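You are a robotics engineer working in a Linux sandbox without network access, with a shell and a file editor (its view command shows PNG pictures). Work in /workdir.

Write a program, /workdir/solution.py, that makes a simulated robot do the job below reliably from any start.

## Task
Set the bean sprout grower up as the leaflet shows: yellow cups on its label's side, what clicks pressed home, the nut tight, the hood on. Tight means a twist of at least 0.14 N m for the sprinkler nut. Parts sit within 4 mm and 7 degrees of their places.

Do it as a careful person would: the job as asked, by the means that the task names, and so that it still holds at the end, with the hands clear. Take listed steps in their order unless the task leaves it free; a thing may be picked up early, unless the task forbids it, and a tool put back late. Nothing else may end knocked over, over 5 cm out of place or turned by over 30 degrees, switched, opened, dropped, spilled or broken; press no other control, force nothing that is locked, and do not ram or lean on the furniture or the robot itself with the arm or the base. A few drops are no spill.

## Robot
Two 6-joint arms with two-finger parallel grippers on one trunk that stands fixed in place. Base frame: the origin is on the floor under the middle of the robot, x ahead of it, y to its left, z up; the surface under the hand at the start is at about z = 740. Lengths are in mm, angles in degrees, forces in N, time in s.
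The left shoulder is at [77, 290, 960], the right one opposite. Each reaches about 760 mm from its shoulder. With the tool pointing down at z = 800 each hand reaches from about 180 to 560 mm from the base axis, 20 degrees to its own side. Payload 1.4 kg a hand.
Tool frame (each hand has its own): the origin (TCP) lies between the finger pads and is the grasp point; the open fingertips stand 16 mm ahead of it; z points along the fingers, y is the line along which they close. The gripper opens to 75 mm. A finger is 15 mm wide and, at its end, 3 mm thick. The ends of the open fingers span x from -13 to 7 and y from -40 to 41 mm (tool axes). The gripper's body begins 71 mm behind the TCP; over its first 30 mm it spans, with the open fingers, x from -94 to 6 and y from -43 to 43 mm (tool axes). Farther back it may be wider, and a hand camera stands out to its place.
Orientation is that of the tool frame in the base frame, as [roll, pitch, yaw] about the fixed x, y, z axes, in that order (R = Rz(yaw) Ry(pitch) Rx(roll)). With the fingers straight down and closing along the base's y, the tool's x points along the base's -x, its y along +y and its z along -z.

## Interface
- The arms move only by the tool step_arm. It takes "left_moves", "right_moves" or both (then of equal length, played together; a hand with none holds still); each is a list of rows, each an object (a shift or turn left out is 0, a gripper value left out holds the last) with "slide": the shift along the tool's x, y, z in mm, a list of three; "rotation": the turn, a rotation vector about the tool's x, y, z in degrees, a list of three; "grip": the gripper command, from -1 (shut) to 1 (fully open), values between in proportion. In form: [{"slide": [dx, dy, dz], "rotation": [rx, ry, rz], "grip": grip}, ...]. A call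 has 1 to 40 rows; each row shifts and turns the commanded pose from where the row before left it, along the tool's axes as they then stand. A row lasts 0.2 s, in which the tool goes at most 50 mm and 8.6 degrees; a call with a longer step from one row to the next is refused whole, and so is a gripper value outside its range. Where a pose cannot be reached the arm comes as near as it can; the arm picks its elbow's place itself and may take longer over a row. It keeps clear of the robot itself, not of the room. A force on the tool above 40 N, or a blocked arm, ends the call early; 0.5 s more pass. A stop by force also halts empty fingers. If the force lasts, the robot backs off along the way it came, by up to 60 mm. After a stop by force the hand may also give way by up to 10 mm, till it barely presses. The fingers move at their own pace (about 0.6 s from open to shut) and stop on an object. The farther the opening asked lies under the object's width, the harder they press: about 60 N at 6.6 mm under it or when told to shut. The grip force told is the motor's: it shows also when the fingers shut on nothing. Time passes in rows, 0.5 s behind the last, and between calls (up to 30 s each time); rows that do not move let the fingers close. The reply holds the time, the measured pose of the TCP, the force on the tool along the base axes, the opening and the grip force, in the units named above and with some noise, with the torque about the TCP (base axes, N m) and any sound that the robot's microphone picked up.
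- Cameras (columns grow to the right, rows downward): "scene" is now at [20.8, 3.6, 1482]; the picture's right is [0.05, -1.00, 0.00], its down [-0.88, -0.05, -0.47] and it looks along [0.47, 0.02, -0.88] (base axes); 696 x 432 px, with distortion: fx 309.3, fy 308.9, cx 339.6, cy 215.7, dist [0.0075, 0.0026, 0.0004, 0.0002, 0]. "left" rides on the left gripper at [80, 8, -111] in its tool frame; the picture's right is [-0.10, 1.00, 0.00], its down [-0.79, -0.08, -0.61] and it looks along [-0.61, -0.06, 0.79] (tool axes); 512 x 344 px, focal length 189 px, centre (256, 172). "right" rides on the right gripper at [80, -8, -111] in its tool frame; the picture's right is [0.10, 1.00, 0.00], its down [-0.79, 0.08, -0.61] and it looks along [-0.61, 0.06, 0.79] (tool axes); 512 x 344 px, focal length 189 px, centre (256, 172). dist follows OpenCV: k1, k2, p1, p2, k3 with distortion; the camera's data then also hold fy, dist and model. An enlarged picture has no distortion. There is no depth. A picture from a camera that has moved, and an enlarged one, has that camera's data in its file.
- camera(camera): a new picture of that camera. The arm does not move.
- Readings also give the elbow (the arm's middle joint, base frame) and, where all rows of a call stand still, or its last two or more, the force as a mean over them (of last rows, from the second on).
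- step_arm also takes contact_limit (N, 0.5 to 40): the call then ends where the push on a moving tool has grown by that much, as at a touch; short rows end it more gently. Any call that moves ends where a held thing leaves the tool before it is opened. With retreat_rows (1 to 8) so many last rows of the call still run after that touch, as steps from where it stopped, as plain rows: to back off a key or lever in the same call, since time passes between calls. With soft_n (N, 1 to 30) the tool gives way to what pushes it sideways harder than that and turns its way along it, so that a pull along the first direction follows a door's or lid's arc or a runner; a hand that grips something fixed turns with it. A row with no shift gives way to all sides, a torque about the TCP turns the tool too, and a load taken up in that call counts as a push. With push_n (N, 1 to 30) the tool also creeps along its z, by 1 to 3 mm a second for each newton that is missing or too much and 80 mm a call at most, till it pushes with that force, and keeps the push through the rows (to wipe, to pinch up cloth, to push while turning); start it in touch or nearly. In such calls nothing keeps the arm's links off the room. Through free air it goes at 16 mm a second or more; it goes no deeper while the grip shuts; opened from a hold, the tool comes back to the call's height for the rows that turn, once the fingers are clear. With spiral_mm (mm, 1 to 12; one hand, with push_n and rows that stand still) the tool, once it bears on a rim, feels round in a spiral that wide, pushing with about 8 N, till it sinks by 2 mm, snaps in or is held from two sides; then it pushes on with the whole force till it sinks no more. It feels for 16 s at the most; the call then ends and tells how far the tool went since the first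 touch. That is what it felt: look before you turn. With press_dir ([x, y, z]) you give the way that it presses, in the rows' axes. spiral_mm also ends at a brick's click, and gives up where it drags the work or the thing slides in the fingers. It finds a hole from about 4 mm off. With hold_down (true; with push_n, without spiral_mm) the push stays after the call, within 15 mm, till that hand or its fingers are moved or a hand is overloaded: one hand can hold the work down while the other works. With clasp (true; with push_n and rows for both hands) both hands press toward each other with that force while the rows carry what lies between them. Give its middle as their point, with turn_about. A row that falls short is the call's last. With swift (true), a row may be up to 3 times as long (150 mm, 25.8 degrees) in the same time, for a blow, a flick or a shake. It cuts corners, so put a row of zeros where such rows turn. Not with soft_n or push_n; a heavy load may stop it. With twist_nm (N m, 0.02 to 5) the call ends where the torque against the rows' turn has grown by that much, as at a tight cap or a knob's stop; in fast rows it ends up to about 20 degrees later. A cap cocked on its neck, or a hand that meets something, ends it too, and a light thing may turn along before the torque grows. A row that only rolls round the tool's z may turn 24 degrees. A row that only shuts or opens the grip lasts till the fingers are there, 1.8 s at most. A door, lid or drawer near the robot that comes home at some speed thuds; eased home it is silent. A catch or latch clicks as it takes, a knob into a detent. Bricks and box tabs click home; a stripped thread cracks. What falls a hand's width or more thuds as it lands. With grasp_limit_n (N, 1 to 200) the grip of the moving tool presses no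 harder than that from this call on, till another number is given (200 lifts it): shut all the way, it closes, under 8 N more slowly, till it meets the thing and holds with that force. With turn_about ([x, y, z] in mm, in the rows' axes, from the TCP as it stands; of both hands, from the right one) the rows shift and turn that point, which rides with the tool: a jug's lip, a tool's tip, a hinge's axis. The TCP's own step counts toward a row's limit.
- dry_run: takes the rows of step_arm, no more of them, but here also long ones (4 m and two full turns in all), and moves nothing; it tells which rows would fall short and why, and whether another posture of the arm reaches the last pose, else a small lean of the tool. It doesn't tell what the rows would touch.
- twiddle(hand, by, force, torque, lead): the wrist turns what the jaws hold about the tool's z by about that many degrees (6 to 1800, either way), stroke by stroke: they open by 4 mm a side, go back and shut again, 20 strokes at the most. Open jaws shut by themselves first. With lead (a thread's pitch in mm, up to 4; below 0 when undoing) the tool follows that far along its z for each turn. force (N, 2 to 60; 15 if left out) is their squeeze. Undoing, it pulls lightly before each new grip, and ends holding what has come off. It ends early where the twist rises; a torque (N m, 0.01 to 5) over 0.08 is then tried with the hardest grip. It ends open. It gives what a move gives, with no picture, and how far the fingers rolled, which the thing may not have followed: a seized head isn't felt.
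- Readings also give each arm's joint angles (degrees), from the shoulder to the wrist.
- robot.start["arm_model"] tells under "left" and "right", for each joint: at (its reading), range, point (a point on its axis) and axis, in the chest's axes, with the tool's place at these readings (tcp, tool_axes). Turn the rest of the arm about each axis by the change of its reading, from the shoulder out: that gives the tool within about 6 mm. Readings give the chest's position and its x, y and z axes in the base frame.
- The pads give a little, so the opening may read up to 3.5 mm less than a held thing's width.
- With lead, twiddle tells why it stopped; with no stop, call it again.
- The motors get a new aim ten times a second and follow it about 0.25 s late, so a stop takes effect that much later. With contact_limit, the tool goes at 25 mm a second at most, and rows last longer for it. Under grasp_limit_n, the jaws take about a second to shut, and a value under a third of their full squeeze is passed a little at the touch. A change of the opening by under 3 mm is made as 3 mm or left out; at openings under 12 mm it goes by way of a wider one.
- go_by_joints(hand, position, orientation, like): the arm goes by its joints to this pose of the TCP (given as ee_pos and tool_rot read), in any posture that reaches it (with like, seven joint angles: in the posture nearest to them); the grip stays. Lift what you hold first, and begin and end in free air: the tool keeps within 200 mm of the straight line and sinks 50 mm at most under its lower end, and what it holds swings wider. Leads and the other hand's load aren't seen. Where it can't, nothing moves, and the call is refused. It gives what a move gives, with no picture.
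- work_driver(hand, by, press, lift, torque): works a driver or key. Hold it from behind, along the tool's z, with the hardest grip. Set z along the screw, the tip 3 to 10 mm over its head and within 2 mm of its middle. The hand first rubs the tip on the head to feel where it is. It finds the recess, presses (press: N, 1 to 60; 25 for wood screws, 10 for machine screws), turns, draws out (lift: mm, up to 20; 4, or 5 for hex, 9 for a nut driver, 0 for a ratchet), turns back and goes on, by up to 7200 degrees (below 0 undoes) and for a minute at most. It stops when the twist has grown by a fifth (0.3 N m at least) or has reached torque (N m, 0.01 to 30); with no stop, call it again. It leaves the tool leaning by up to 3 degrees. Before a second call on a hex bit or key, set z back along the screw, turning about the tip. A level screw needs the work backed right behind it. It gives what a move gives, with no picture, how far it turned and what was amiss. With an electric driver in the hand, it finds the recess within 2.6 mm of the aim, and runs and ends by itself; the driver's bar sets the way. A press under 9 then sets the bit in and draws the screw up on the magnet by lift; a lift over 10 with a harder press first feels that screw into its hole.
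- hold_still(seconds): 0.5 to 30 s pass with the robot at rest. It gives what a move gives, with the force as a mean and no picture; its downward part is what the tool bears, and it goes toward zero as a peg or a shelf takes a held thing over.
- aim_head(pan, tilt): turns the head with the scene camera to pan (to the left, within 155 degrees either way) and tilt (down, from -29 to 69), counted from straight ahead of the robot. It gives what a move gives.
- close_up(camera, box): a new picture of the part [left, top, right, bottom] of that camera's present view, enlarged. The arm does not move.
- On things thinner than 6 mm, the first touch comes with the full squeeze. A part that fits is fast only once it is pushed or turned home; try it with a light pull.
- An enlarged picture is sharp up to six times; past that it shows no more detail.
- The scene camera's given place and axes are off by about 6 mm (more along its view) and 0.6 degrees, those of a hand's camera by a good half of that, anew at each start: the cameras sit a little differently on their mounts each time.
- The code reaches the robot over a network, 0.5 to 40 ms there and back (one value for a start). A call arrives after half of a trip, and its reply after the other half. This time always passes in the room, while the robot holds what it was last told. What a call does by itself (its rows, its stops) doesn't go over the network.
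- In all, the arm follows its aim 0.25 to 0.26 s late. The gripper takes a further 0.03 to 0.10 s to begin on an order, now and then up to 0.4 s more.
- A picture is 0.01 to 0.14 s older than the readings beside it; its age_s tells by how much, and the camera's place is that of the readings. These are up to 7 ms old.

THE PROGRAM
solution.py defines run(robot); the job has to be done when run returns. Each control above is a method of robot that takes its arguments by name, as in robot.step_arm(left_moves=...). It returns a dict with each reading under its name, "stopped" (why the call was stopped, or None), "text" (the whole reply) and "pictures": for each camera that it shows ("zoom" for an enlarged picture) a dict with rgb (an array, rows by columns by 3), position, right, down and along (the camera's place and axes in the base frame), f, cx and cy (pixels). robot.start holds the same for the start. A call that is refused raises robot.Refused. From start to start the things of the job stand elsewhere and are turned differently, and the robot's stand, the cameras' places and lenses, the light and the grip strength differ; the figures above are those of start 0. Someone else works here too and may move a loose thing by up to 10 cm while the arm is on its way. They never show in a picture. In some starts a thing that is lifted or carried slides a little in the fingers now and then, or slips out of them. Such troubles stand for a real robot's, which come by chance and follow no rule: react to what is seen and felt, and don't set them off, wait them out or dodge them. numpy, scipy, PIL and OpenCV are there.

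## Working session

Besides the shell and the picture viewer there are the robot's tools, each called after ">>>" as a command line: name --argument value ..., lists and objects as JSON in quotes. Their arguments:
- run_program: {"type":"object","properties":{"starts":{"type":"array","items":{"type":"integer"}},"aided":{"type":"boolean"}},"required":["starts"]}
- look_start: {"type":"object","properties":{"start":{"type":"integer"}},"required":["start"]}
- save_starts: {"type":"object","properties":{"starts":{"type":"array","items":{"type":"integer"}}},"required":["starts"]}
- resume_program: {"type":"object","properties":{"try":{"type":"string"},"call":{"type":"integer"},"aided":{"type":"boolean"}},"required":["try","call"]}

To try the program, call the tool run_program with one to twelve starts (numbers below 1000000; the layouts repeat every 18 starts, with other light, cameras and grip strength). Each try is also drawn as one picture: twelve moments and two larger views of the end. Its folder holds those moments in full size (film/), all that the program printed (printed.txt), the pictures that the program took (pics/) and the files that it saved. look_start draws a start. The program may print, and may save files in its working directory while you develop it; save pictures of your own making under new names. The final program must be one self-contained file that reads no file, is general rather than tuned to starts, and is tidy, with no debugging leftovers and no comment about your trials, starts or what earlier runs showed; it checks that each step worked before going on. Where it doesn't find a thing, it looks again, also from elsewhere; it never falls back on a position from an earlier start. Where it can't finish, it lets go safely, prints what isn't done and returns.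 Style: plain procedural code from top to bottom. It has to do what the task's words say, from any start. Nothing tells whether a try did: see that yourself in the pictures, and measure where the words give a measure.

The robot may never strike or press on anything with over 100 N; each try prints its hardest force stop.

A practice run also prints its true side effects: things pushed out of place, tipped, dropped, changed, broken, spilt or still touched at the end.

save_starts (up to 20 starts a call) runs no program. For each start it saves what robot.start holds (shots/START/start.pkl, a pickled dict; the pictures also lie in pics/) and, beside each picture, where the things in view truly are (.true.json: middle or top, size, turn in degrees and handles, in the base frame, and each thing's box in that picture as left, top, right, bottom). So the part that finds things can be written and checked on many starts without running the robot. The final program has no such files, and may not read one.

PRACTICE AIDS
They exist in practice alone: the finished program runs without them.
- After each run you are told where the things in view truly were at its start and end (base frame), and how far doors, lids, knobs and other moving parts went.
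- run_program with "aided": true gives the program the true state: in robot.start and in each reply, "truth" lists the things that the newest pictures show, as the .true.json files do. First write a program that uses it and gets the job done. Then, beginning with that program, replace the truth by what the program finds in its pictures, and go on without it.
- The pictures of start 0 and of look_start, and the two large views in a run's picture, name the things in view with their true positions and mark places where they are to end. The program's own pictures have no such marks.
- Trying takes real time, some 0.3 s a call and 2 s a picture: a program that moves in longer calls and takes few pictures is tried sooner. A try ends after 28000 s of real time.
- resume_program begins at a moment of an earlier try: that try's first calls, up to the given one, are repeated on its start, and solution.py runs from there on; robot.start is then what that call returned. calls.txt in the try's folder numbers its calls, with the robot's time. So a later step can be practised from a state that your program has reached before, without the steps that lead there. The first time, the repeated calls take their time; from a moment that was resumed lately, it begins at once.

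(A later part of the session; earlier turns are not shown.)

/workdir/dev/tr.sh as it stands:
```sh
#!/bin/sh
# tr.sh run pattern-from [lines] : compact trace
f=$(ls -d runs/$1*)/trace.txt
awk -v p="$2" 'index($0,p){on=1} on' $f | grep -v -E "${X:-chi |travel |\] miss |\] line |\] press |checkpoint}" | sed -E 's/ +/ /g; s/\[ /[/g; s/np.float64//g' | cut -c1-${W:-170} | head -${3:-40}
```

```bash
cd /workdir && for s in 28 34 24 20; do echo "== $s"; X="chi |travel |\] miss |\] press |checkpoint| cross 0|\] line |load|stock" W=150 dev/tr.sh 040_start$s "===== nut" 200 | grep -E "stroke|gap |pop|TROUB|REPLY| nut 0" | awk '/ nut 0/{n=$0; sub(/.* nut /,"",n); next} /gap /{g=$4" "$6; next} {print $0, "|", g, "|", substr(n,1,26)}' | sed -E 's/rate 7.0 //; s/stroke //; s/twist/t/' | cut -c1-150 | head -24; done
```

```text
== 28
[533 892s] TROUBLE the right hand does not see the tank |  | 
[598 997s] strokes right 40 90.0 114 |  | 0.85 [622.88 -394.27 749.1
[607 1016s] 72 by 96 t 0.04 w 27.4 [-5.6, -4.7, -0.7] [0.4 0.85 -0.16 0.92 -0.98 -1.64] dz -0.2 | 8.60 12.8 | 0.73 [-2.06 1.89 1.42] 0.0
[615 1033s] 84 by 108 t 0.10 w 28.6 [-4.8, -5.6, 0.2] [0.38 1.54 -0.71 1.34 -0.61 -1.71] dz 3.2 | 7.93 6.7 | 0.77 [0.81 -2.67 -0.05] 12
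[624 1050s] 55 by 79 t 0.03 w 26.9 [-4.5, -5.1, -0.3] [0.31 0.96 -0.6 0.78 -1.18 -1.82] dz 1.0 | 7.95 85.4 | 0.79 [-0.23 -0.3 -0.15] 19
[632 1067s] 86 by 110 t 0.05 w 28.1 [-5.0, -5.6, -0.5] [0.45 0.82 0.62 0.4 -0.9 -1.76] dz 3.9 | 8.10 9.1 | 0.82 [0.22 -0.09 0.03] 13.
[640 1083s] 60 by 84 t 0.05 w 27.4 [-4.7, -5.3, -2.2] [0.42 0.84 -0.34 0.59 -1.56 -1.62] dz -1.6 | 8.17 2.2 | 0.80 [0.1 0.43 0.23] 23.94
[651 1102s] 60 by 84 t 0.05 w 29.0 [-3.6, -4.3, -1.0] [0.35 1.38 -0.62 0.78 -1.06 -1.76] dz 2.7 | 8.20 28.0 | 0.78 [0.09 -0.35 -0.18] 59
[659 1118s] 84 by 108 t 0.06 w 26.9 [-5.0, -5.5, 0.0] [0.27 1.58 -0.58 1.13 -0.81 -1.76] dz 4.8 | 7.74 35.1 | 0.76 [-0.08 -0.18 -0.04] 8
[667 1134s] 58 by 82 t 0.05 w 29.3 [-6.2, -5.1, 0.2] [0.29 0.87 -0.27 0.34 -1.41 -1.19] dz -1.2 | 8.22 31.5 | 0.79 [0.15 0.37 0.07] 93.5
[675 1152s] 84 by 108 t 0.05 w 26.9 [-4.8, -5.3, -0.2] [0.24 1.37 -0.26 0.7 -0.86 -1.64] dz 4.6 | 8.12 40.3 | 0.78 [-0.66 -0.43 0.05] 12
[683 1167s] 55 by 79 t 0.02 w 29.0 [-4.0, -5.0, -0.4] [0.33 1.28 -0.74 1.12 -1.34 -1.91] dz 0.2 | 8.45 31.6 | 0.79 [0.79 -0.08 -0.21] 12
[691 1184s] 82 by 106 t 0.03 w 27.2 [-4.5, -5.8, -0.2] [0.33 1.29 0.01 0.9 -0.4 -1.81] dz 4.5 | 7.99 39.9 | 0.76 [-0.19 0.39 -0.02] 15
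[701 1202s] 54 by 78 t 0.05 w 29.3 [-4.8, -4.7, -0.4] [0.47 1.08 -0.18 0.46 -1.15 -2. ] dz 0.7 | 8.30 32.5 | 0.77 [-0.25 -0.18 0.17] 16
[710 1220s] 85 by 109 t 0.09 w 27.3 [-5.1, -6.2, -0.1] [0.31 0.85 0.05 0.58 -1.33 -1.15] dz 0.5 | 7.69 45.4 | 0.79 [-0.06 0.37 -0.05] 15
[718 1235s] 56 by 80 t 0.01 w 29.1 [-5.8, -6.7, -0.2] [0.31 1.28 -0.62 0.74 -0.97 -1.9 ] dz 1.7 | 8.04 33.3 | 0.77 [0.33 -0.32 -0.15] 16
[726 1251s] 76 by 100 t 0.06 w 27.0 [-5.0, -5.4, -0.3] [0.31 1.57 -0.45 1. -0.82 -1.6 ] dz 4.4 | 8.15 35.4 | 0.84 [-0.74 0.15 0.09] -17
[734 1268s] 85 by 109 t 0.04 w 28.6 [-4.5, -6.6, -0.7] [0.47 1.43 -0.5 1.3 -0.93 -2.01] dz 3.4 | 7.94 25.3 | 0.76 [0.79 -0.47 0.14] -16
[742 1284s] 67 by 91 t 0.07 w 27.0 [-4.6, -6.0, -1.2] [0.32 1.32 -0.83 1.1 -1.21 -1.65] dz 1.3 | 8.16 31.9 | 0.77 [-0.15 0.12 0.01] -14
[750 1300s] 82 by 106 t 0.08 w 28.6 [-4.7, -4.5, -0.7] [0.22 1.14 0.28 0.92 -0.77 -1.71] dz 4.0 | 7.75 30.6 | 0.78 [-0.3 0.3 0.17] -133.
[758 1317s] 87 by 111 t 0.05 w 28.6 [-5.1, -5.4, 0.3] [0.32 0.72 1.09 0.19 -0.88 -1.63] dz 3.4 | 8.25 17.1 | 0.81 [-0.14 -0.51 -0.19] -
[768 1338s] 90 by 114 t 0.05 w 27.2 [-5.8, -5.5, -0.1] [0.25 1.28 -0.13 0.64 -1.24 -1.54] dz 2.1 | 8.32 0.9 | 0.80 [0.16 0.17 -0.07] -12
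[776 1355s] 88 by 112 t 0.06 w 29.0 [-5.5, -6.1, 0.3] [0.36 1.31 0.15 0.68 -0.65 -1.31] dz 4.2 | 7.81 71.1 | 0.77 [0.01 0.43 -0.17] -12
[784 1372s] 76 by 100 t 0.00 w 27.2 [-3.4, -4.3, 0.2] [0.38 0.91 0.72 0.12 -0.77 -0.81] dz 3.5 | 8.06 39.4 | 0.75 [0.05 -0.5 0.14] -140
== 34
[568 945s] TROUBLE the nut does not go in |  | 
[623 1031s] strokes left 35 30.0 114 |  | 0.85 [535.99 -351.38 749.0
[634 1059s] 5 by 89 t 0.11 w 28.6 [-5.2, 1.8, 0.5] [0.19 0.58 -1.42 2.26 -1.41 -1.39] dz -1.1 | 8.72 4.1 | 0.81 [1.52 2.13 -1.03] 5.0
[642 1076s] 25 by 109 t 0.11 w 27.0 [-5.2, 1.9, 0.2] [0.03 1.05 -1.16 2.01 -0.93 -1.95] dz -0.3 | 8.44 1.2 | 0.84 [-0.77 -2.23 -0.31] 2
[650 1092s] 28 by 112 t 0.10 w 28.9 [-5.5, 1.9, 0.5] [0.07 0.69 -0.6 1.32 -1.58 -1.58] dz -2.3 | 7.98 0.7 | 0.85 [-0.16 -0.15 -0.62] 2
[658 1108s] 25 by 109 t 0.11 w 27.3 [-5.9, 0.6, -0.5] [0.19 0.66 -0.66 1.46 -1.84 -1.39] dz -2.1 | 7.66 -1.4 | 0.88 [-0.13 0.32 0.15] 25.
[659 1110s] REPLY step_arm None ['heard=pop'] | 7.66 -1.4 | 0.88 [-0.13 0.32 0.15] 25.
[668 1138s] REPLY step_arm None ['the left tool went since the first touch=[0.3, 0.3, -0.9]'] | 7.66 -1.4 | 0.88 [-0.13 0.32 0.15] 25.
[677 1150s] TROUBLE the riser has come out of the pump | 7.66 -1.4 | 0.88 [-0.13 0.32 0.15] 25.
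[727 1275s] TROUBLE no nut is found | 7.66 -1.4 | 0.21 [229.8 280.08 753.7 ]
[779 1409s] TROUBLE no nut is found | 7.66 -1.4 | 0.02 [258.59 34.01 757.32]
[827 1538s] TROUBLE no nut is found | 7.66 -1.4 | 0.05 [233.55 113.53 758.53
== 24
[641 1027s] strokes right 50 78.0 96 |  | 
[648 1043s] 66 by 84 t 0.09 w 28.6 [-4.4, -4.8, -0.1] [0.32 1.45 -0.9 1.14 -0.95 -0.9 ] dz 2.1 | 8.12 0.7 | 0.63 [1.03 2.87 0.31] 30.3
[657 1058s] 53 by 71 t 0.08 w 28.6 [-5.7, -5.7, 0.1] [0.25 1.53 -1.49 1.77 -1.44 -1.43] dz 0.8 | 7.93 2.6 | 0.67 [0.26 -2.93 -0.41] 53
[665 1073s] 55 by 73 t 0.06 w 27.4 [-6.3, -5.7, -0.5] [0.17 1.41 -1.09 0.94 -1.49 -0.79] dz -0.0 | 7.77 1.6 | 0.58 [-0.53 -0.13 -0.23] 5
[676 1092s] 52 by 70 t 0.11 w 29.0 [-4.5, -5.0, -0.8] [0.19 2.06 -2.15 2.16 -1.41 -1.5 ] dz 2.6 | 7.52 4.1 | 0.64 [0.19 0.04 -0.27] 88.
[686 1109s] 54 by 72 t 0.07 w 27.4 [-4.8, -4.4, -0.2] [0.13 1.74 -1.87 1.58 -1.82 -1.37] dz -0.4 | 7.30 4.5 | 0.61 [0.02 0.14 -0.3 ] 89.
[697 1127s] 58 by 76 t 0.11 w 28.6 [-4.7, -5.0, -0.6] [0.12 2.5 -2.66 2.5 -1.25 -1.62] dz 3.8 | 7.16 3.5 | 0.61 [0.19 -0.04 -0.32] 94
[706 1143s] 54 by 72 t 0.10 w 28.6 [-6.6, -4.7, -0.2] [0.17 1.89 -2.02 1.86 -1.67 -1.5 ] dz 0.0 | 6.83 4.0 | 0.61 [0.03 0.09 -0.08] 89.
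[714 1158s] 55 by 73 t 0.10 w 27.4 [-4.6, -4.6, -0.3] [0.15 2.03 -2.22 2.09 -1.47 -1.33] dz 0.6 | 6.57 3.1 | 0.59 [-0.34 -0.2 -0.11] 90
[725 1177s] 52 by 70 t 0.06 w 29.2 [-5.6, -4.4, -0.4] [-0.02 1.86 -1.6 1.28 -1.38 -1.56] dz 0.2 | 5.90 40.7 | 0.67 [-0.17 0.28 -0.45] 87
[733 1192s] 55 by 73 t 0.10 w 27.2 [-5.8, -5.0, -0.2] [0.04 1.97 -2.21 1.52 -1.64 -1.25] dz 0.2 | 5.86 40.9 | 0.61 [0.14 -0.17 0.24] 90.
[744 1210s] 57 by 75 t 0.08 w 28.6 [-6.5, -5.2, -0.6] [0.07 1.37 -0.99 0.32 -1.63 -1.21] dz 0.2 | 5.61 39.4 | 0.66 [0.11 0.01 -0.35] 93.
[752 1224s] 53 by 71 t 0.09 w 28.4 [-5.7, -4.8, -0.2] [0.14 1.94 -2.28 1.81 -1.61 -1.34] dz 0.3 | 5.32 37.5 | 0.69 [-0.08 -0.1 -0.41] 89
[760 1239s] 57 by 75 t 0.09 w 27.4 [-5.0, -5.3, 0.7] [0.17 1.66 -1.92 1.57 -1.73 -1.51] dz -0.6 | 5.03 38.7 | 0.66 [-0.09 0.2 -0.22] 92.
[768 1254s] 52 by 70 t 0.09 w 29.0 [-6.0, -4.7, 0.7] [0.1 1.62 -0.86 0.53 -1.44 -1.37] dz 2.3 | 5.20 39.6 | 0.70 [0.06 0.04 -0.51] 87.
[779 1272s] 55 by 73 t 0.07 w 27.0 [-6.7, -5.8, -0.1] [0.03 1.78 -1.41 1.16 -1.27 -1.11] dz 0.8 | 4.84 37.9 | 0.66 [-0.01 -0.2 -0.01] 90
[788 1289s] 57 by 75 t 0.09 w 28.6 [-5.5, -5.4, -0.7] [0.16 1.8 -2.17 1.52 -1.5 -1.52] dz 1.1 | 4.72 36.0 | 0.67 [0.45 -0.16 -0.17] 93
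[796 1304s] 53 by 71 t 0.10 w 28.6 [-5.4, -4.5, 1.1] [0.11 2.08 -2.53 2.14 -1.45 -1.57] dz 0.1 | 4.41 35.9 | 0.75 [-0.49 0.26 -0.36] 89
[807 1321s] 56 by 74 t 0.07 w 27.4 [-6.0, -5.8, 0.3] [-0.02 1.91 -2.13 1.85 -1.16 -1.1 ] dz -0.6 | 4.09 40.1 | 0.69 [0.1 -0.22 -0.14] 91.
[815 1336s] 52 by 70 t 0.08 w 29.0 [-6.6, -5.5, -0.9] [0. 1.43 -0.97 0.43 -1.51 -1.17] dz 0.7 | 4.05 35.7 | 0.73 [-0.03 0.03 -0.33] 12
[824 1352s] 55 by 73 t 0.09 w 27.2 [-5.4, -5.0, -0.2] [0. 1.36 -0.82 0.38 -1.46 -1.13] dz 0.1 | 3.41 29.5 | 0.69 [-0.04 0.15 -0.19] 12
[832 1366s] REPLY step_arm None ['heard=pop'] | 3.16 27.7 | 0.73 [0.1 -0.23 -0.49] 129
[832 1366s] 57 by 75 t 0.06 w 28.6 [-6.3, -5.9, 0.1] [0.08 1.24 -0.96 1.25 -0.81 -0.79] dz 0.9 | 3.16 27.7 | 0.73 [0.1 -0.23 -0.49] 129
[838 1375s] REPLY step_arm stopped in row 4 (right hand): the arm was blocked; the commanded pose is now the measured one [] | 3.16 27.7 | 0.73 [0.1 -
== 20
[636 1214s] strokes left 20 46.5 162 |  | 
[647 1244s] 43 by 158 t 0.10 w 26.9 [-5.1, 1.1, 0.0] [0.01 -0.09 0.75 0.21 0.45 -1.74] dz -0.6 | 7.72 0.8 | 0.82 [0.74 2.05 0.22] 6.99
[658 1265s] 31 by 146 t 0.03 w 28.5 [-3.9, 2.0, -2.3] [-0.33 0.18 0.99 -0.12 -0.3 -1.31] dz 1.2 | 7.37 -2.8 | 0.85 [-1.33 -1.86 -0.35] 3
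[669 1286s] 30 by 146 t 0.06 w 28.9 [-5.5, 2.3, 0.5] [-0.28 0.34 0.9 0.07 -0.15 -1.79] dz 1.9 | 6.85 83.7 | 0.86 [-0.14 0.2 -0.26] 30.
[680 1307s] 29 by 144 t 0.05 w 28.5 [-4.2, 2.0, -1.2] [-0.18 0.36 0.61 0.34 -0.04 -1.94] dz 1.5 | 6.26 80.2 | 0.83 [0.32 -0.28 -0.76] 28
[691 1328s] 27 by 142 t 0.05 w 26.9 [-3.7, 0.9, -2.2] [-0.28 0.22 0.53 0.84 -0.02 -1.61] dz -0.6 | 5.71 76.2 | 0.85 [-0.22 0.1 -0.34] 62.
[702 1349s] 26 by 141 t 0.06 w 26.9 [-5.1, 0.7, -1.0] [-0.15 0.17 0.45 0.88 -0.16 -1.54] dz -1.1 | 5.39 73.5 | 0.86 [0.1 -0.06 -0.54] 61.
[713 1370s] 32 by 147 t 0.05 w 28.9 [-5.3, 2.0, 0.0] [-0.15 0.27 0.13 1.31 -0.98 -1.64] dz -3.2 | 4.30 70.9 | 0.84 [-0.07 0.07 -0.55] 67
[721 1387s] 30 by 146 t 0.08 w 28.9 [-5.2, 1.9, -0.9] [-0.23 0.43 0.49 0.49 -0.29 -1.01] dz 0.6 | 4.25 68.2 | 0.84 [-0.17 -0.06 -0.56] 6
[732 1408s] 29 by 144 t 0.07 w 28.5 [-5.2, 1.5, -1.0] [-0.29 0.75 -0.27 1.24 -0.12 -1.57] dz -0.6 | 3.69 65.2 | 0.85 [0.29 0.01 -0.46] 64.
[740 1426s] 27 by 143 t 0.04 w 27.3 [-4.7, 1.3, -2.3] [-0.15 0.41 -0.48 1.41 -0.17 -1.46] dz -2.9 | 3.24 62.1 | 0.86 [-0.35 -0.06 -0.37] 6
[748 1444s] 26 by 141 t 0.08 w 27.3 [-5.7, 1.2, -1.7] [-0.18 0.89 -1.17 1.66 -0.61 -1.44] dz -3.0 | 2.74 58.8 | 0.88 [0.2 0.07 -0.51] 61.6
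[757 1463s] 32 by 147 t 0.07 w 28.5 [-5.9, 2.0, 0.1] [-0.23 1.2 -1.18 1.42 -0.06 -1.78] dz 0.3 | 2.26 57.0 | 0.84 [0.09 0.01 -0.53] 67.
[768 1483s] 30 by 146 t 0.06 w 28.9 [-4.9, 1.8, -0.2] [-0.18 1.31 -1.71 1.88 -0.27 -1.75] dz -1.4 | 1.94 53.2 | 0.87 [-0.03 0.14 -0.51] 66
[779 1504s] 29 by 144 t 0.06 w 28.9 [-4.5, 2.3, 0.5] [-0.29 1.02 -1.57 1.86 -0.72 -1.5 ] dz -4.1 | 1.33 51.9 | 0.87 [0.03 -0.08 -0.51] 64
[788 1529s] 28 by 144 rate 2.5 t 0.06 w 26.9 [-7.3, 1.9, -2.1] [0.08 0.72 -0.88 1.05 -0.88 -0.65] dz -1.9 | 0.85 49.3 | 0.87 [-0.05 0.04 -0.55] 64
[800 1558s] 25 by 140 rate 2.5 t 0.28 w 26.9 [-6.1, 2.5, -0.4] [0.14 1.09 -1.6 2.06 -1.68 -1.76] dz -4.1 | 0.39 44.0 | 0.87 [0.05 -0.03 -0.54] 60
[810 1576s] 32 by 30 rate 2.5 t 0.13 w 26.9 [3.1, -3.2, 1.4] [0.11 -1.57 0.76 -0.65 -0.75 -1.93] dz -1.3 | 0.40 29.9 | 0.81 [0.64 0.49 0.97] 67.6
[820 1590s] 14 by 13 rate 2.5 t 0.12 w 28.5 [3.3, -3.3, 0.0] [0.08 -2.07 1.09 -0.7 -0.64 -1.89] dz -1.3 | 0.25 13.2 | 0.81 [0.14 0.47 0.46] 86.1
[830 1603s] 40 by 4 rate 2.5 t 0.18 w 26.9 [2.6, -3.5, 0.3] [0.3 -2.33 1.67 -1.34 -0.5 -2.26] dz -1.1 | -0.02 4.3 | 0.81 [0.08 -0.03 0.91] 112
```

```bash
cd /workdir && X="chi |travel |\] miss |\] press |checkpoint|stock" W=150 dev/tr.sh 040_start28 "===== nut" 75 | grep -v -E "weight|cup|hood|deck" | head -50; ls runs/040_start28 | grep -E "nut" | head -12 | tr '\n' ' '
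```

```text
[487 819s] ===== nut
[487 819s] grip left nut lean -35 yaw 0 0 cost inf inf inf
[487 819s] grip right nut lean 35 yaw 0 30 cost 132 99 25
[489 827s] v193 sight 0.91 [-1.15 -0.29 -3.6 ] [-0.5 0.33 -0.28] [4.05 3.97 2.98 1.1 1.11 2.06]
[491 830s] v194 near 0.93 [-0.63 0.41 -0.5 ] [-2.53 -0.96 -7.76]
[493 833s] width 27.0
[495 834s] v195 load 0.85 [0.19 -0.14 0.01] [-1.51 0.07 -1.57] [0.19 0.06 0.31 0.35 0.19 0.29] 27.0 32.0
[497 840s] v196 load 0.82 [0.11 0.05 -0.21] [-0.46 0.09 -0.25] [0.21 0.06 0.33 0.31 0.21 0.28] 27.0 31.1
[498 840s] v197 sight 0.52 [-0.24 1.35 1.89] [0.17 0.48 0.54] [3.54 3.41 2.87 0.53 0.56 0.77]
[500 844s] v198 sight 0.48 [2.07 0.56 1.36] [-0.17 -0.29 1.37] [2.88 2.78 2.75 0.46 0.49 0.72]
[501 844s] v199 load 0.84 [0.05 -0.01 -0.08] [-0.08 0.02 -0.07] [0.19 0.06 0.3 0.3 0.2 0.28] 27.0 31.9
[501 844s] v200 base 0.76 [0.36 0.24 -0.19] [0.2 -0.09 0.1 ] [0.19 0.11 0.14 0.08 0.1 0.09]
[501 844s] line [0.94 -0.77] gap 4.8
[502 848s] line [-1.93 1.24] gap 3.7
[503 850s] line [1.85 2.18] gap 2.0
[504 851s] line [-1.52 0.29] gap 3.6
[505 853s] line [1.57 0.34] gap 2.3
[506 854s] line [-2.77 -1.02] gap 4.7
[507 856s] line [1.25 0.68] gap 2.4
[508 857s] line [1.03 0.56] gap 2.5
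[509 859s] line [-1.88 -1.39] gap 4.4
[510 860s] line [1.04 0.27] gap 2.9
[511 862s] line [0.5 0.72] gap 3.1
[512 864s] line [-0.52 0.15] gap 3.4
[514 867s] lowered [-0.09 -0.25 6.54] [1.35 0.6 -1.95] F [-3.3, -2.9, 2.1] w 27.0
[516 870s] pushed [0.57 0.19 7.43] [1.34 0.4 -1.94] F [-1.9, -0.4, -0.2] w 27.0
[518 871s] v201 sight 0.46 [2.39 -1.12 0.07] [-0.44 -0.78 1.02] [2.87 2.77 2.74 0.46 0.49 0.71]
[519 871s] v202 load 0.85 [-0. -0. 0.02] [-0.04 0. -0.12] [0.19 0.06 0.3 0.3 0.2 0.26] 27.0 31.4
[519 871s] v203 base 0.63 [-0.11 0.26 -0.03] [0.31 0.15 0.6 ] [0.23 0.13 0.16 0.1 0.15 0.11]
[519 871s] line [-0.43 1.1 ] gap 1.8
[520 875s] line [-0.01 1.09] gap 1.0
[521 877s] line [0.16 0.71] gap 0.7
[522 878s] line [0.1 0.83] gap 0.7
[523 880s] line [1.11 1.61] gap 0.5
[524 882s] line [-1.28 -0.55] gap 2.1
[525 884s] line [-0.67 -0.41] gap 1.7
[526 885s] line [0.83 0.13] gap 0.9
[527 887s] line [-0.34 0.21] gap 1.7
[528 889s] lowered [1.56 -0.45 6.4 ] [1.69 -0.07 -3.03] F [-2.8, -2.1, 1.4] w 27.0
[530 891s] pushed [2.19 -0.83 7.5 ] [1.76 -0.18 -3.07] F [0.0, -0.7, 0.0] w 26.9
[532 892s] v204 sight 0.29 [-1.43 -0.63 0.84] [-0.62 0.03 0.1 ] [2.9 2.78 2.75 0.45 0.49 0.71]
[533 892s] v205 sight 0.34 [-2.17 -0.71 0.23] [-0.75 0.57 3.19] [10.36 10.33 4.75 2.04 2.05 5.02]
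[533 892s] TROUBLE the right hand does not see the tank
[533 892s] ===== nut
[547 915s] v207 nut 0.08 [251.13 -77.04 740.3 ] tilt 0 depth 3.1 raw 0.10 sup 0.08 col 0.25
[548 915s] v208 nut 0.20 [426.6 665.7 753.33] tilt 81 depth 3.7 raw 0.27 sup 0.14 col 0.28
[549 915s] v209 nut 0.85 [622.88 -394.27 749.12] tilt 0 depth 0.9 raw 0.85 sup 0.77 col 0.75
[549 915s] grip left nut lean -35 yaw 0 0 cost inf inf inf
[549 915s] grip right nut lean 35 yaw 0 30 cost 132 100 25
[551 930s] v210 sight 0.90 [-3.67 1.02 -4.75] [0.29 0.64 -1.7 ] [4.02 3.92 2.97 1.09 1.09 2.06]
state_0598_nuton.pkl state_0901_nuton.pkl v019_nut.jpg v020_nut.jpg v021_nut.jpg v180_nut.jpg v181_nut.jpg v182_nut.jpg v207_nut.jpg v208_nut.jpg v209_nut.jpg v228_nut.jpg 
```

```bash
cd /workdir; cat dev/mont.py
```

```text
import sys
from PIL import Image, ImageDraw
def mont(files, out, cols=2, scale=1.0):
    ims=[Image.open(f).convert('RGB') for f in files]
    W=int(max(i.width for i in ims)*scale);H=int(max(i.height for i in ims)*scale)
    rows=(len(ims)+cols-1)//cols
    m=Image.new('RGB',(W*cols,H*rows))
    for k,i in enumerate(ims):
        i=i.resize((int(i.width*scale),int(i.height*scale)),Image.LANCZOS)
        ImageDraw.Draw(i).text((2,2),'/'.join(files[k].split('/')[-1:]),fill=(255,0,255))
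        m.paste(i,((k%cols)*W,(k//cols)*H))
    m.save(out)
if __name__=='__main__':
    mont(sys.argv[4:],sys.argv[1],int(sys.argv[2]),float(sys.argv[3]))
```

```bash
cd /workdir && X="chi |travel |\] miss |\] press |checkpoint|stock|\] line" W=150 dev/tr.sh 040_start28 "[551 930s]" 32; cd runs/040_start28; python3 ../../dev/mont.py /tmp/m.png 2 1.0 v228_nut.jpg v230_nut.jpg v232_nut.jpg v234_nut.jpg
```

```text
[551 930s] v210 sight 0.90 [-3.67 1.02 -4.75] [0.29 0.64 -1.7 ] [4.02 3.92 2.97 1.09 1.09 2.06]
[553 933s] v211 near 0.93 [0.07 0.17 0.03] [-0.06 -1.24 -5.45]
[555 936s] width 26.9
[557 937s] v212 load 0.63 [-0.24 -0.19 -0.01] [-0.32 0.1 -1.25] [0.28 0.13 0.43 0.85 0.24 0.9 ] 26.9 26.5
[559 944s] v213 load 0.82 [0.21 0.16 -0.32] [-1.85 0.11 -2.43] [0.2 0.07 0.31 0.36 0.2 0.3 ] 26.9 25.7
[560 944s] v214 sight 0.45 [-0.44 1.72 0.75] [-0.06 0.36 -0.31] [3.47 3.38 2.87 0.52 0.55 0.76]
[562 947s] v215 sight 0.35 [1.02 1.49 -0.15] [0.19 -0.21 -0.2 ] [2.87 2.78 2.75 0.46 0.49 0.72]
[563 947s] v216 sight 0.37 [1.8 -0.01 1.31] [0.1 -0.75 4.3 ] [10.36 10.33 4.75 2.04 2.05 5.03]
[564 947s] v217 load 0.84 [-0.02 0.07 0.04] [-0.31 0.03 -0.17] [0.2 0.07 0.31 0.31 0.2 0.28] 26.9 26.1
[564 947s] v218 base 0.77 [0.27 0.22 -0.29] [0.22 0.4 0.35] [0.27 0.12 0.2 0.09 0.15 0.1 ]
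[569 960s] lowered [1.88 -0.38 7.94] [1.28 0.39 -5.95] F [-2.8, -1.5, 2.5] w 26.9
[571 962s] pushed [2.42 -0.77 8.83] [1.26 0.19 -5.95] F [-3.4, -1.3, 0.1] w 26.9
[573 964s] v219 sight 0.36 [1.78 -1.43 1.66] [0.31 0.14 -0.01] [3.63 3.5 3.32 0.55 0.59 0.79]
[574 964s] v220 load 0.85 [-0.06 -0.03 0.09] [0.02 -0.03 0.02] [0.2 0.07 0.31 0.3 0.2 0.26] 26.9 25.8
[574 964s] v221 base 0.25 [-0.08 -1.07 0.44] [0.08 -0.15 -0.25] [0.31 0.2 0.21 0.21 0.21 0.23]
[582 978s] lowered [1.36 -0.09 6.59] [-2.42 -0.57 5.42] F [-4.7, -4.1, 0.7] w 26.9
[584 981s] pushed [1.98 -1.05 7.79] [-2.41 -0.78 5.41] F [2.0, 1.1, 1.2] w 26.9
[586 982s] v222 sight 0.35 [0.46 0.78 -2.45] [0.34 0.06 -0.22] [2.91 2.79 2.76 0.46 0.49 0.73]
[587 982s] v223 load 0.86 [0.09 0. -0.13] [-0.06 0.06 -0. ] [0.19 0.06 0.29 0.3 0.19 0.27] 26.9 26.0
[587 982s] v224 base 0.20 [-0.01 -0.85 1.02] [0.21 -0.22 0.04] [0.48 0.28 0.36 0.27 0.21 0.2 ]
[591 991s] lowered [-1.11 0.17 1.64] [-0.22 1.47 0.69] F [-2.6, -2.6, 0.4] w 26.9
[592 992s] down [-1.5 -1.43 2.89] [-0.05 0.37 -0.24] F [2.9, 1.6, 1.0] w 26.9
[594 994s] eased [-2.11 -0.63 2.5 ] [0.04 0.46 -0.08] F [-3.2, -1.4, -1.4] w 26.9
[598 997s] v225 sight 0.41 [-1.82 1.12 1.79] [0.09 0.41 -0.2 ] [3.04 2.9 2.8 0.46 0.49 0.72]
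[598 997s] v226 placed 0.83 [0.01 -1.13 1.78] [-0.01 -0.71 -5.64]
[598 997s] strokes right 40 90.0 114
[600 1003s] v227 sight 0.51 [-0.4 0.29 -3.27] [0.39 0.55 -0.17] [3.18 2.66 2.81 0.44 0.55 0.68]
[602 1007s] v228 nut 0.73 [-2.06 1.89 1.42] 0.022401898383271168
[602 1007s] v229 cross 0.55 [-1.93 0.97 2.12] 13.236746054102348
[602 1007s] gap 8.60 skew 12.8 {} rel 0
[607 1016s] stroke 72 by 96 rate 7.0 twist 0.04 w 27.4 [-5.6, -4.7, -0.7] [0.4 0.85 -0.16 0.92 -0.98 -1.64] dz -0.2
[612 1025s] v230 nut 0.77 [0.81 -2.67 -0.05] 12.105775131576912
```

View /tmp/m.png

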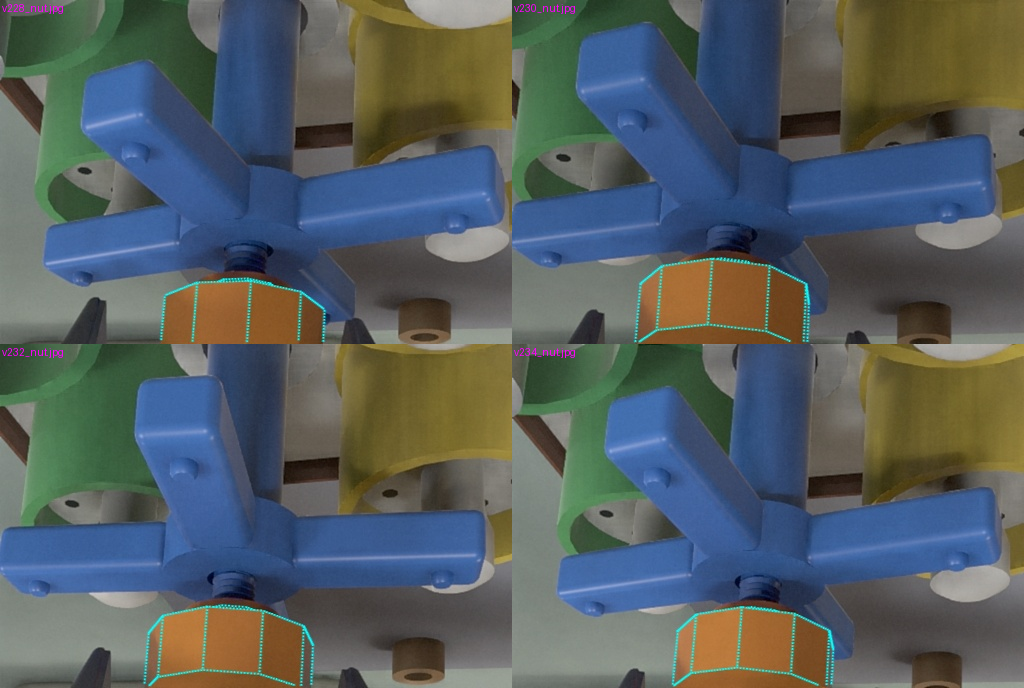

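```bash
cd /workdir && X="chi |travel |\] press |checkpoint|stock|\] line|weight|hood|deck|yellow| nut |riser|cross" W=150 dev/tr.sh 040_start33 "===== far right cup" 36; cd runs/040_start33; python3 ../../dev/mont.py /tmp/m.png 2 1.0 $(ls v*near.jpg | tail -3 | head -2) $(ls v*sight.jpg | tail -3 | head -2)
```

```text
[248 412s] ===== far right cup
[248 412s] grip left green cup lean 55 yaw 10 290 cost 233 25 164
[248 412s] grip right green cup lean -35 yaw 0 0 cost inf inf inf
[251 425s] v106 sight 0.29 [2.5 16.99 10.41] [4.19 0.14 2.33] [4.41 3.64 3.04 1.08 1.11 2.06]
[252 425s] TROUBLE the green cup is not where it was
[252 425s] ===== far right cup
[260 432s] v108 cup 0.73 [412.12 277.54 749.03] tilt 0 depth -8.3 raw 0.73 sup 0.65 col 0.97
[261 432s] v109 cup 0.79 [372.49 -177.17 748.87] tilt 0 depth -7.0 raw 0.79 sup 0.78 col 1.00
[262 432s] v110 cup 0.81 [343.95 263.56 749.21] tilt 0 depth -7.5 raw 0.81 sup 0.79 col 0.99
[269 432s] grip left green cup lean 55 yaw 15 290 cost 237 29 164
[269 432s] grip right green cup lean 55 yaw 30 340 cost 406 115 248
[271 464s] v118 sight 0.77 [0.58 2.86 -0.68] [0.61 0.54 0.58] [4.28 3.74 2.97 1.08 1.11 2.05]
[272 467s] miss [3.96 -1.2 0.53]
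[273 467s] v119 near 0.00 [0. -0. -0.] [3.43 -1.07 -6.69]
[273 467s] TROUBLE the green cup is not between the fingers
[273 467s] ===== far right cup
[281 474s] v121 cup 0.73 [412.27 277.65 748.77] tilt 0 depth -8.3 raw 0.73 sup 0.64 col 0.95
[282 474s] v122 cup 0.80 [372.39 -177.1 749.07] tilt 0 depth -7.6 raw 0.80 sup 0.79 col 1.00
[283 474s] v123 cup 0.83 [344.16 263.73 748.74] tilt 0 depth -6.9 raw 0.83 sup 0.81 col 1.00
[290 474s] grip left green cup lean 55 yaw 15 290 cost 236 29 164
[290 474s] grip right green cup lean 55 yaw 30 340 cost 406 115 248
[292 506s] v131 sight 0.78 [-6.51 1.68 -1.28] [-3.12 2.28 0.37] [4.27 3.9 2.71 1.11 1.13 2.07]
[293 510s] miss [3.27 -0.41 0.85]
[294 510s] v132 near 0.00 [-0. 0. 0.] [2.98 -0.13 -6.37]
[294 510s] TROUBLE the green cup is not between the fingers
[294 510s] ===== far right cup
[302 516s] v134 cup 0.74 [412.04 277.49 749.23] tilt 0 depth -8.9 raw 0.74 sup 0.69 col 0.95
[303 516s] v135 cup 0.80 [372.53 -177.19 748.77] tilt 0 depth -7.0 raw 0.80 sup 0.80 col 1.00
[304 516s] v136 cup 0.83 [343.93 263.53 749.27] tilt 0 depth -7.5 raw 0.83 sup 0.80 col 1.00
[311 516s] grip left green cup lean 55 yaw 20 290 cost 236 29 164
[311 516s] grip right green cup lean 55 yaw 30 340 cost 404 113 248
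[313 548s] v144 sight 0.77 [-0.7 2.66 -0.75] [-3.06 1.83 -1.59] [4.44 3.97 2.67 1.13 1.15 2.09]
[314 551s] miss [3.13 0.84 0.48]
[315 551s] v145 near 0.00 [0. 0. 0.] [2.85 1.23 -6.71]
[315 551s] TROUBLE the green cup is not between the fingers
[315 551s] ===== far right cup
```

View /tmp/m.png

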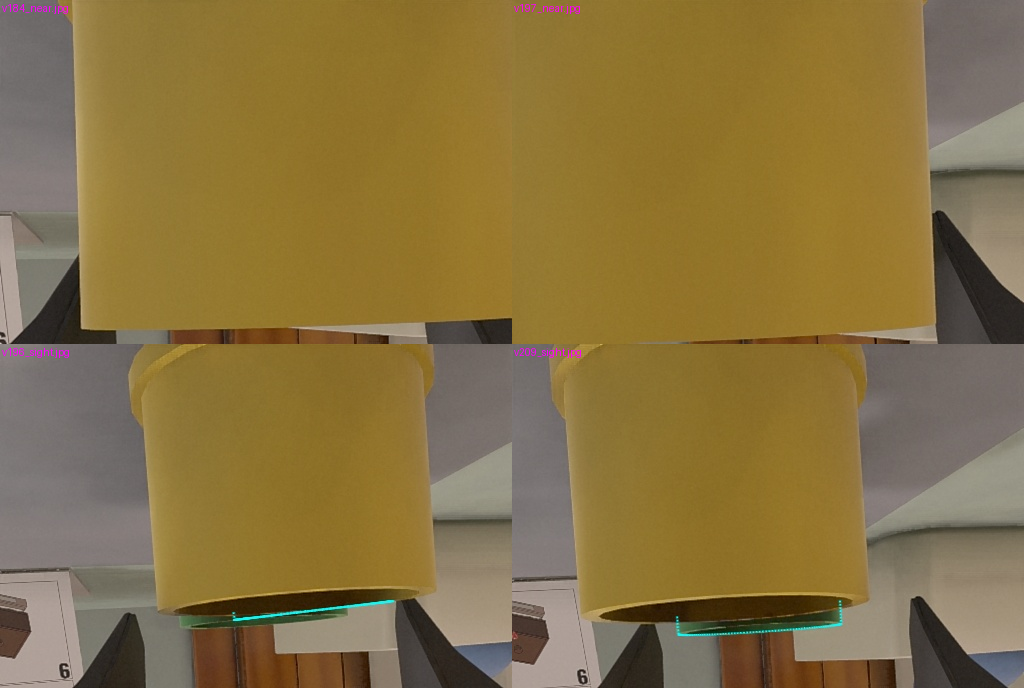

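```bash
cd /workdir && X="chi |travel |\] press |checkpoint|\] line|\] miss" W=170 dev/tr.sh 040_start21 "=====" 400 | grep -E "TROUB|=====|search|stock|grip|move|REPLY|cap |sight" | head -48
```

```text
[0 0s] ===== drain cap
[36 12s] v027 cap 0.89 [479.27 -412.95 750.32] tilt 90 depth -1.8 raw 0.89 sup 0.83 col 0.99
[39 100s] v029 sight 0.69 [15.04 -29.63 10.82] [-2.27 -3.91 0.11] [18.49 18.06 12.41 2.54 2.63 3.68]
[40 100s] v030 sight 0.68 [-0.08 -0.92 -1.03] [0. -0.09 0.1 ] [2.94 2.77 2.59 0.61 0.62 0.82]
[44 112s] v032 sight 0.72 [9.37 -12.82 0.47] [-0.66 0.85 0.92] [18.44 18.11 12.58 2.54 2.63 3.68]
[45 112s] v033 sight 0.72 [-0.03 0.14 -0.24] [0.23 0.08 0.14] [2.88 2.85 2.58 0.63 0.58 0.81]
[45 112s] search ['weight'] right [350. -220. 950.] -114.58607502078561 164.88 814.04
[54 117s] search ['weight'] left [270. 440. 950.] 163.69636930548728 150.51999999999998 652.4576000000001
[68 147s] search ['weight'] left [350. 110. 950.] 96.73634165437196 74.5636 504.948
[81 185s] search ['weight'] right [350. -110. 950.] -96.76399614866817 52.228435999999995 431.87567199999995
[85 222s] stock missing [] tank [421, 8, 774] 0; hood [422, -214, 813] 0; deck [422, 233, 764] 0; green cup [247, -242, 777] 0; green cup' [328, 411, 776] 0; yellow cup [
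[85 222s] grip left cap lean -35 yaw 0 0 cost inf inf inf
[85 222s] grip right cap lean -35 yaw 0 0 cost inf inf inf
[85 222s] move left cap inf None None
[85 222s] move right cap 191 (np.int64(70), 20, np.int64(50), 12, (115.98039198050844)) [380.99 -481.81 760.12]
[87 236s] v064 sight 0.84 [1.34 -5.89 -5.3 ] [-0.01 1.65 0.12] [4.39 5.84 5.57 4.03 4.03 2.11]
[103 258s] v068 cap 0.37 [331.15 -487.88 744.95] tilt 31 depth 8.5 raw 0.37 sup 0.32 col 0.60
[103 258s] TROUBLE the cap is not where it was
[103 258s] ===== drain cap
[131 267s] v090 cap 0.88 [381.73 -475.5 739.99] tilt 0 depth -0.2 raw 0.88 sup 0.84 col 0.99
[131 267s] search ['weight'] right [350. -220. 950.] -114.58607502078561 164.88 774.04
[140 344s] search ['weight'] left [270. 440. 950.] 163.69636930548728 150.51999999999998 612.4576
[154 374s] search ['weight'] left [350. 110. 950.] 96.73634165437196 114.5636 464.948
[167 411s] search ['weight'] left [350. 440. 950.] -104.23122527429402 50.190599999999996 352.67567199999996
[180 450s] search ['weight'] right [270. -220. 950.] 150.84877956789097 22.58403599999999 303.488884
[194 495s] search ['weight'] left [430. 220. 950.] -142.22166953288507 13.785595999999998 281.35652872000003
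[202 542s] stock missing ['weight'] tank [421, 8, 774] 0; hood [422, -214, 813] 0; deck [422, 233, 764] 0; green cup [247, -242, 777] 0; green cup' [328, 411, 776] 0; yel
[202 542s] grip left cap lean -35 yaw 0 0 cost inf inf inf
[202 542s] grip right cap lean 25 yaw 330 325 cost 169 84 85
[205 567s] v147 sight 0.94 [3.26 -0.48 -1.09] [-0.62 0.94 2.07] [5.04 4.73 2.94 1.13 1.17 2.1 ]
[216 583s] v153 sight 0.73 [0.58 0.76 0.52] [0.13 -0.31 0.05] [3.46 3.23 2.76 0.64 0.65 0.82]
[218 587s] v154 sight 0.74 [-0.14 0.16 -0.11] [-0.12 -0.1 -0.02] [2.52 2.4 2.39 0.53 0.5 0.71]
[227 600s] REPLY step_arm None ['heard=snap']
[232 604s] v157 sight 0.75 [-0.91 2.09 1.27] [0.1 -0.21 0.31] [2.55 2.49 2.4 0.51 0.49 0.69]
[232 604s] ===== pump
[232 604s] grip left pump lean 20 yaw 0 0 cost 211 105 106
[232 604s] grip right pump lean -35 yaw 0 0 cost inf inf inf
[235 615s] v159 sight 0.76 [-0.21 12.35 -1.98] [0.75 0.27 0.31] [4.89 5.57 2.62 1.12 1.12 2.07]
[244 628s] v163 sight 0.66 [0.7 -0.22 2.01] [-0.29 -0.01 0.3 ] [3.07 3.02 2.49 0.59 0.58 0.78]
[246 630s] v164 sight 0.67 [-0.59 -0.21 0.58] [0.42 0.04 0.43] [2.49 2.48 2.32 0.54 0.5 0.72]
[259 649s] REPLY step_arm None ['heard=snap']
[264 653s] v167 sight 0.70 [-0.61 -2.24 1.93] [-0.38 -0.41 -0.31] [2.54 2.59 2.33 0.54 0.49 0.7 ]
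[264 653s] ===== deck
[264 653s] grip left deck lean 25 yaw 335 335 cost 110 58 52
[264 653s] grip right deck lean 45 yaw 40 40 cost 149 75 52
[266 659s] v169 sight 0.68 [-3.55 1.81 -1.6 ] [0.14 0.24 0.09] [4.34 3.67 2.62 1.08 1.13 2.06]
[277 673s] v173 sight 0.62 [0. -1.3 0.53] [-0.1 -0.08 -0.02] [3.05 3.02 2.62 0.57 0.54 0.77]
[279 676s] v174 sight 0.70 [0.11 -0.73 -0.49] [-0.33 -0.12 -0.08] [2.55 2.55 2.39 0.52 0.48 0.72]
```

```bash
cd /workdir && X="chi |travel |\] press |checkpoint|\] line|\] miss|weight|hood|deck| nut |riser|cross|pump" W=160 dev/tr.sh 040_start21 "===== far left cup" 52
```

```text
[336 769s] ===== far left cup
[336 769s] grip left green cup lean 35 yaw 255 275 cost 94 56 32
[336 769s] grip right green cup lean 25 yaw 60 40 cost 54 29 25
[336 769s] grip left green cup lean 20 yaw 20 10 cost 53 25 28
[336 769s] grip right green cup lean -35 yaw 0 0 cost inf inf inf
[338 776s] v192 sight 0.81 [-3.82 2.4 -0.37] [0.44 1.02 2.85] [4.56 4.05 2.44 1.08 1.1 2.06]
[340 779s] v193 near 0.75 [-0.52 -0.94 -0.64] [1.08 0.51 -4.95]
[343 783s] width 53.4
[345 785s] v194 load 0.77 [-0.85 -0.01 -0.99] [0.05 -0.09 -0.36] [0.09 0.06 0.16 0.55 0.13 1.4 ] 53.4 16.0
[346 788s] LAG [0.32 13.22 113.31 27.37 6.97 17.26] [-35.86 41.47 74.98 45.3 15.43 43.45] ['t: 788.2', 'stopped in row 8 (left hand): the held thing left the to
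[346 788s] REPLY step_arm stopped in row 8 (left hand): the held thing left the tool; the commanded pose is now the measured one []
[347 789s] TROUBLE the left arm was stopped: stopped in row 8 (left hand): the held thing left the tool; the commanded pose is now the measured one
[347 789s] ===== far left cup
[351 794s] v195 scenetank 0.57 [-0.06 0.3 -0.1 ] [0.01 -0.02 0.41]
[351 794s] v196 placed 0.18 [-0.13 -2.33 -0.68] [0.38 0.46 0.02]
[356 794s] v198 cup 0.78 [246.78 -241.7 749.02] tilt 0 depth -7.2 raw 0.78 sup 0.77 col 0.99
[357 794s] v199 cup 0.76 [406.81 385.83 748.71] tilt 0 depth 11.5 raw 0.76 sup 0.69 col 1.00
[358 794s] v200 cup 0.81 [246.71 -151.51 749.34] tilt 0 depth -6.7 raw 0.81 sup 0.75 col 1.00
[359 794s] v201 cup 0.80 [293.84 504.41 739.76] tilt 0 depth -8.4 raw 0.80 sup 0.76 col 0.94
[375 860s] grip left green cup lean 35 yaw 255 275 cost 94 56 31
[375 860s] grip right green cup lean 25 yaw 60 40 cost 54 29 25
[375 860s] grip left green cup lean 20 yaw 10 10 cost 53 25 28
[375 860s] grip right green cup lean -35 yaw 0 0 cost inf inf inf
[378 872s] v216 sight 0.36 [1.81 -12.84 12. ] [2.83 4.19 -0.97] [4.42 3.93 2.46 1.1 1.14 2.09]
[380 872s] v217 cup 0.36 [432.19 364.78 748.74] tilt 0 depth -5.0 raw 0.36 sup 0.33 col 0.71
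[380 872s] TROUBLE the green cup is not where it was
[380 872s] ===== far left cup
[388 882s] v219 cup 0.78 [246.79 -241.72 748.97] tilt 0 depth -7.2 raw 0.78 sup 0.76 col 0.99
[389 882s] v220 cup 0.74 [407.56 385.09 748.85] tilt 0 depth 11.5 raw 0.74 sup 0.67 col 0.99
[390 882s] v221 cup 0.80 [246.73 -151.5 749.32] tilt 0 depth -6.7 raw 0.80 sup 0.74 col 1.00
[391 882s] v222 cup 0.81 [293.85 504.43 739.74] tilt 0 depth -8.4 raw 0.81 sup 0.76 col 0.94
[419 984s] grip left green cup lean 35 yaw 255 275 cost 94 56 31
[419 984s] grip right green cup lean 25 yaw 60 40 cost 54 29 25
[419 984s] grip left green cup lean 20 yaw 10 10 cost 53 25 28
[419 984s] grip right green cup lean -35 yaw 0 0 cost inf inf inf
[422 996s] v246 sight 0.40 [-1.66 -14.41 14.92] [1.46 5.47 -1.26] [4.42 3.93 2.46 1.1 1.14 2.09]
[424 996s] v247 cup 0.30 [430.58 378.19 751.65] tilt 6 depth -1.0 raw 0.30 sup 0.27 col 0.79
[424 996s] TROUBLE the green cup is not where it was
[424 996s] ===== far left cup
[432 1006s] v249 cup 0.78 [246.81 -241.74 748.92] tilt 0 depth -7.2 raw 0.78 sup 0.77 col 0.99
[433 1006s] v250 cup 0.74 [411.21 383.37 748.87] tilt 0 depth 11.5 raw 0.74 sup 0.68 col 1.00
[434 1006s] v251 cup 0.80 [246.91 -151.63 748.73] tilt 0 depth -6.1 raw 0.80 sup 0.75 col 1.00
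[435 1006s] v252 cup 0.81 [293.85 504.43 739.74] tilt 0 depth -8.4 raw 0.81 sup 0.76 col 0.94
[455 1089s] grip left green cup lean 35 yaw 255 275 cost 94 56 31
[455 1089s] grip right green cup lean 25 yaw 60 40 cost 54 29 25
[455 1089s] grip left green cup lean 20 yaw 10 10 cost 53 25 28
[455 1089s] grip right green cup lean -35 yaw 0 0 cost inf inf inf
[458 1101s] v268 sight 0.20 [2.54 -15.91 14.23] [0.89 0.39 1.06] [4.42 3.93 2.47 1.1 1.14 2.09]
[460 1101s] v269 cup 0.35 [423.91 373.34 755.85] tilt 15 depth 0.5 raw 0.35 sup 0.33 col 1.00
[460 1101s] TROUBLE the green cup is not where it was
[460 1101s] ===== far left cup
[468 1111s] v271 cup 0.71 [440.32 371.87 779.09] tilt 93 depth -8.8 raw 0.71 sup 0.72 col 0.94
```

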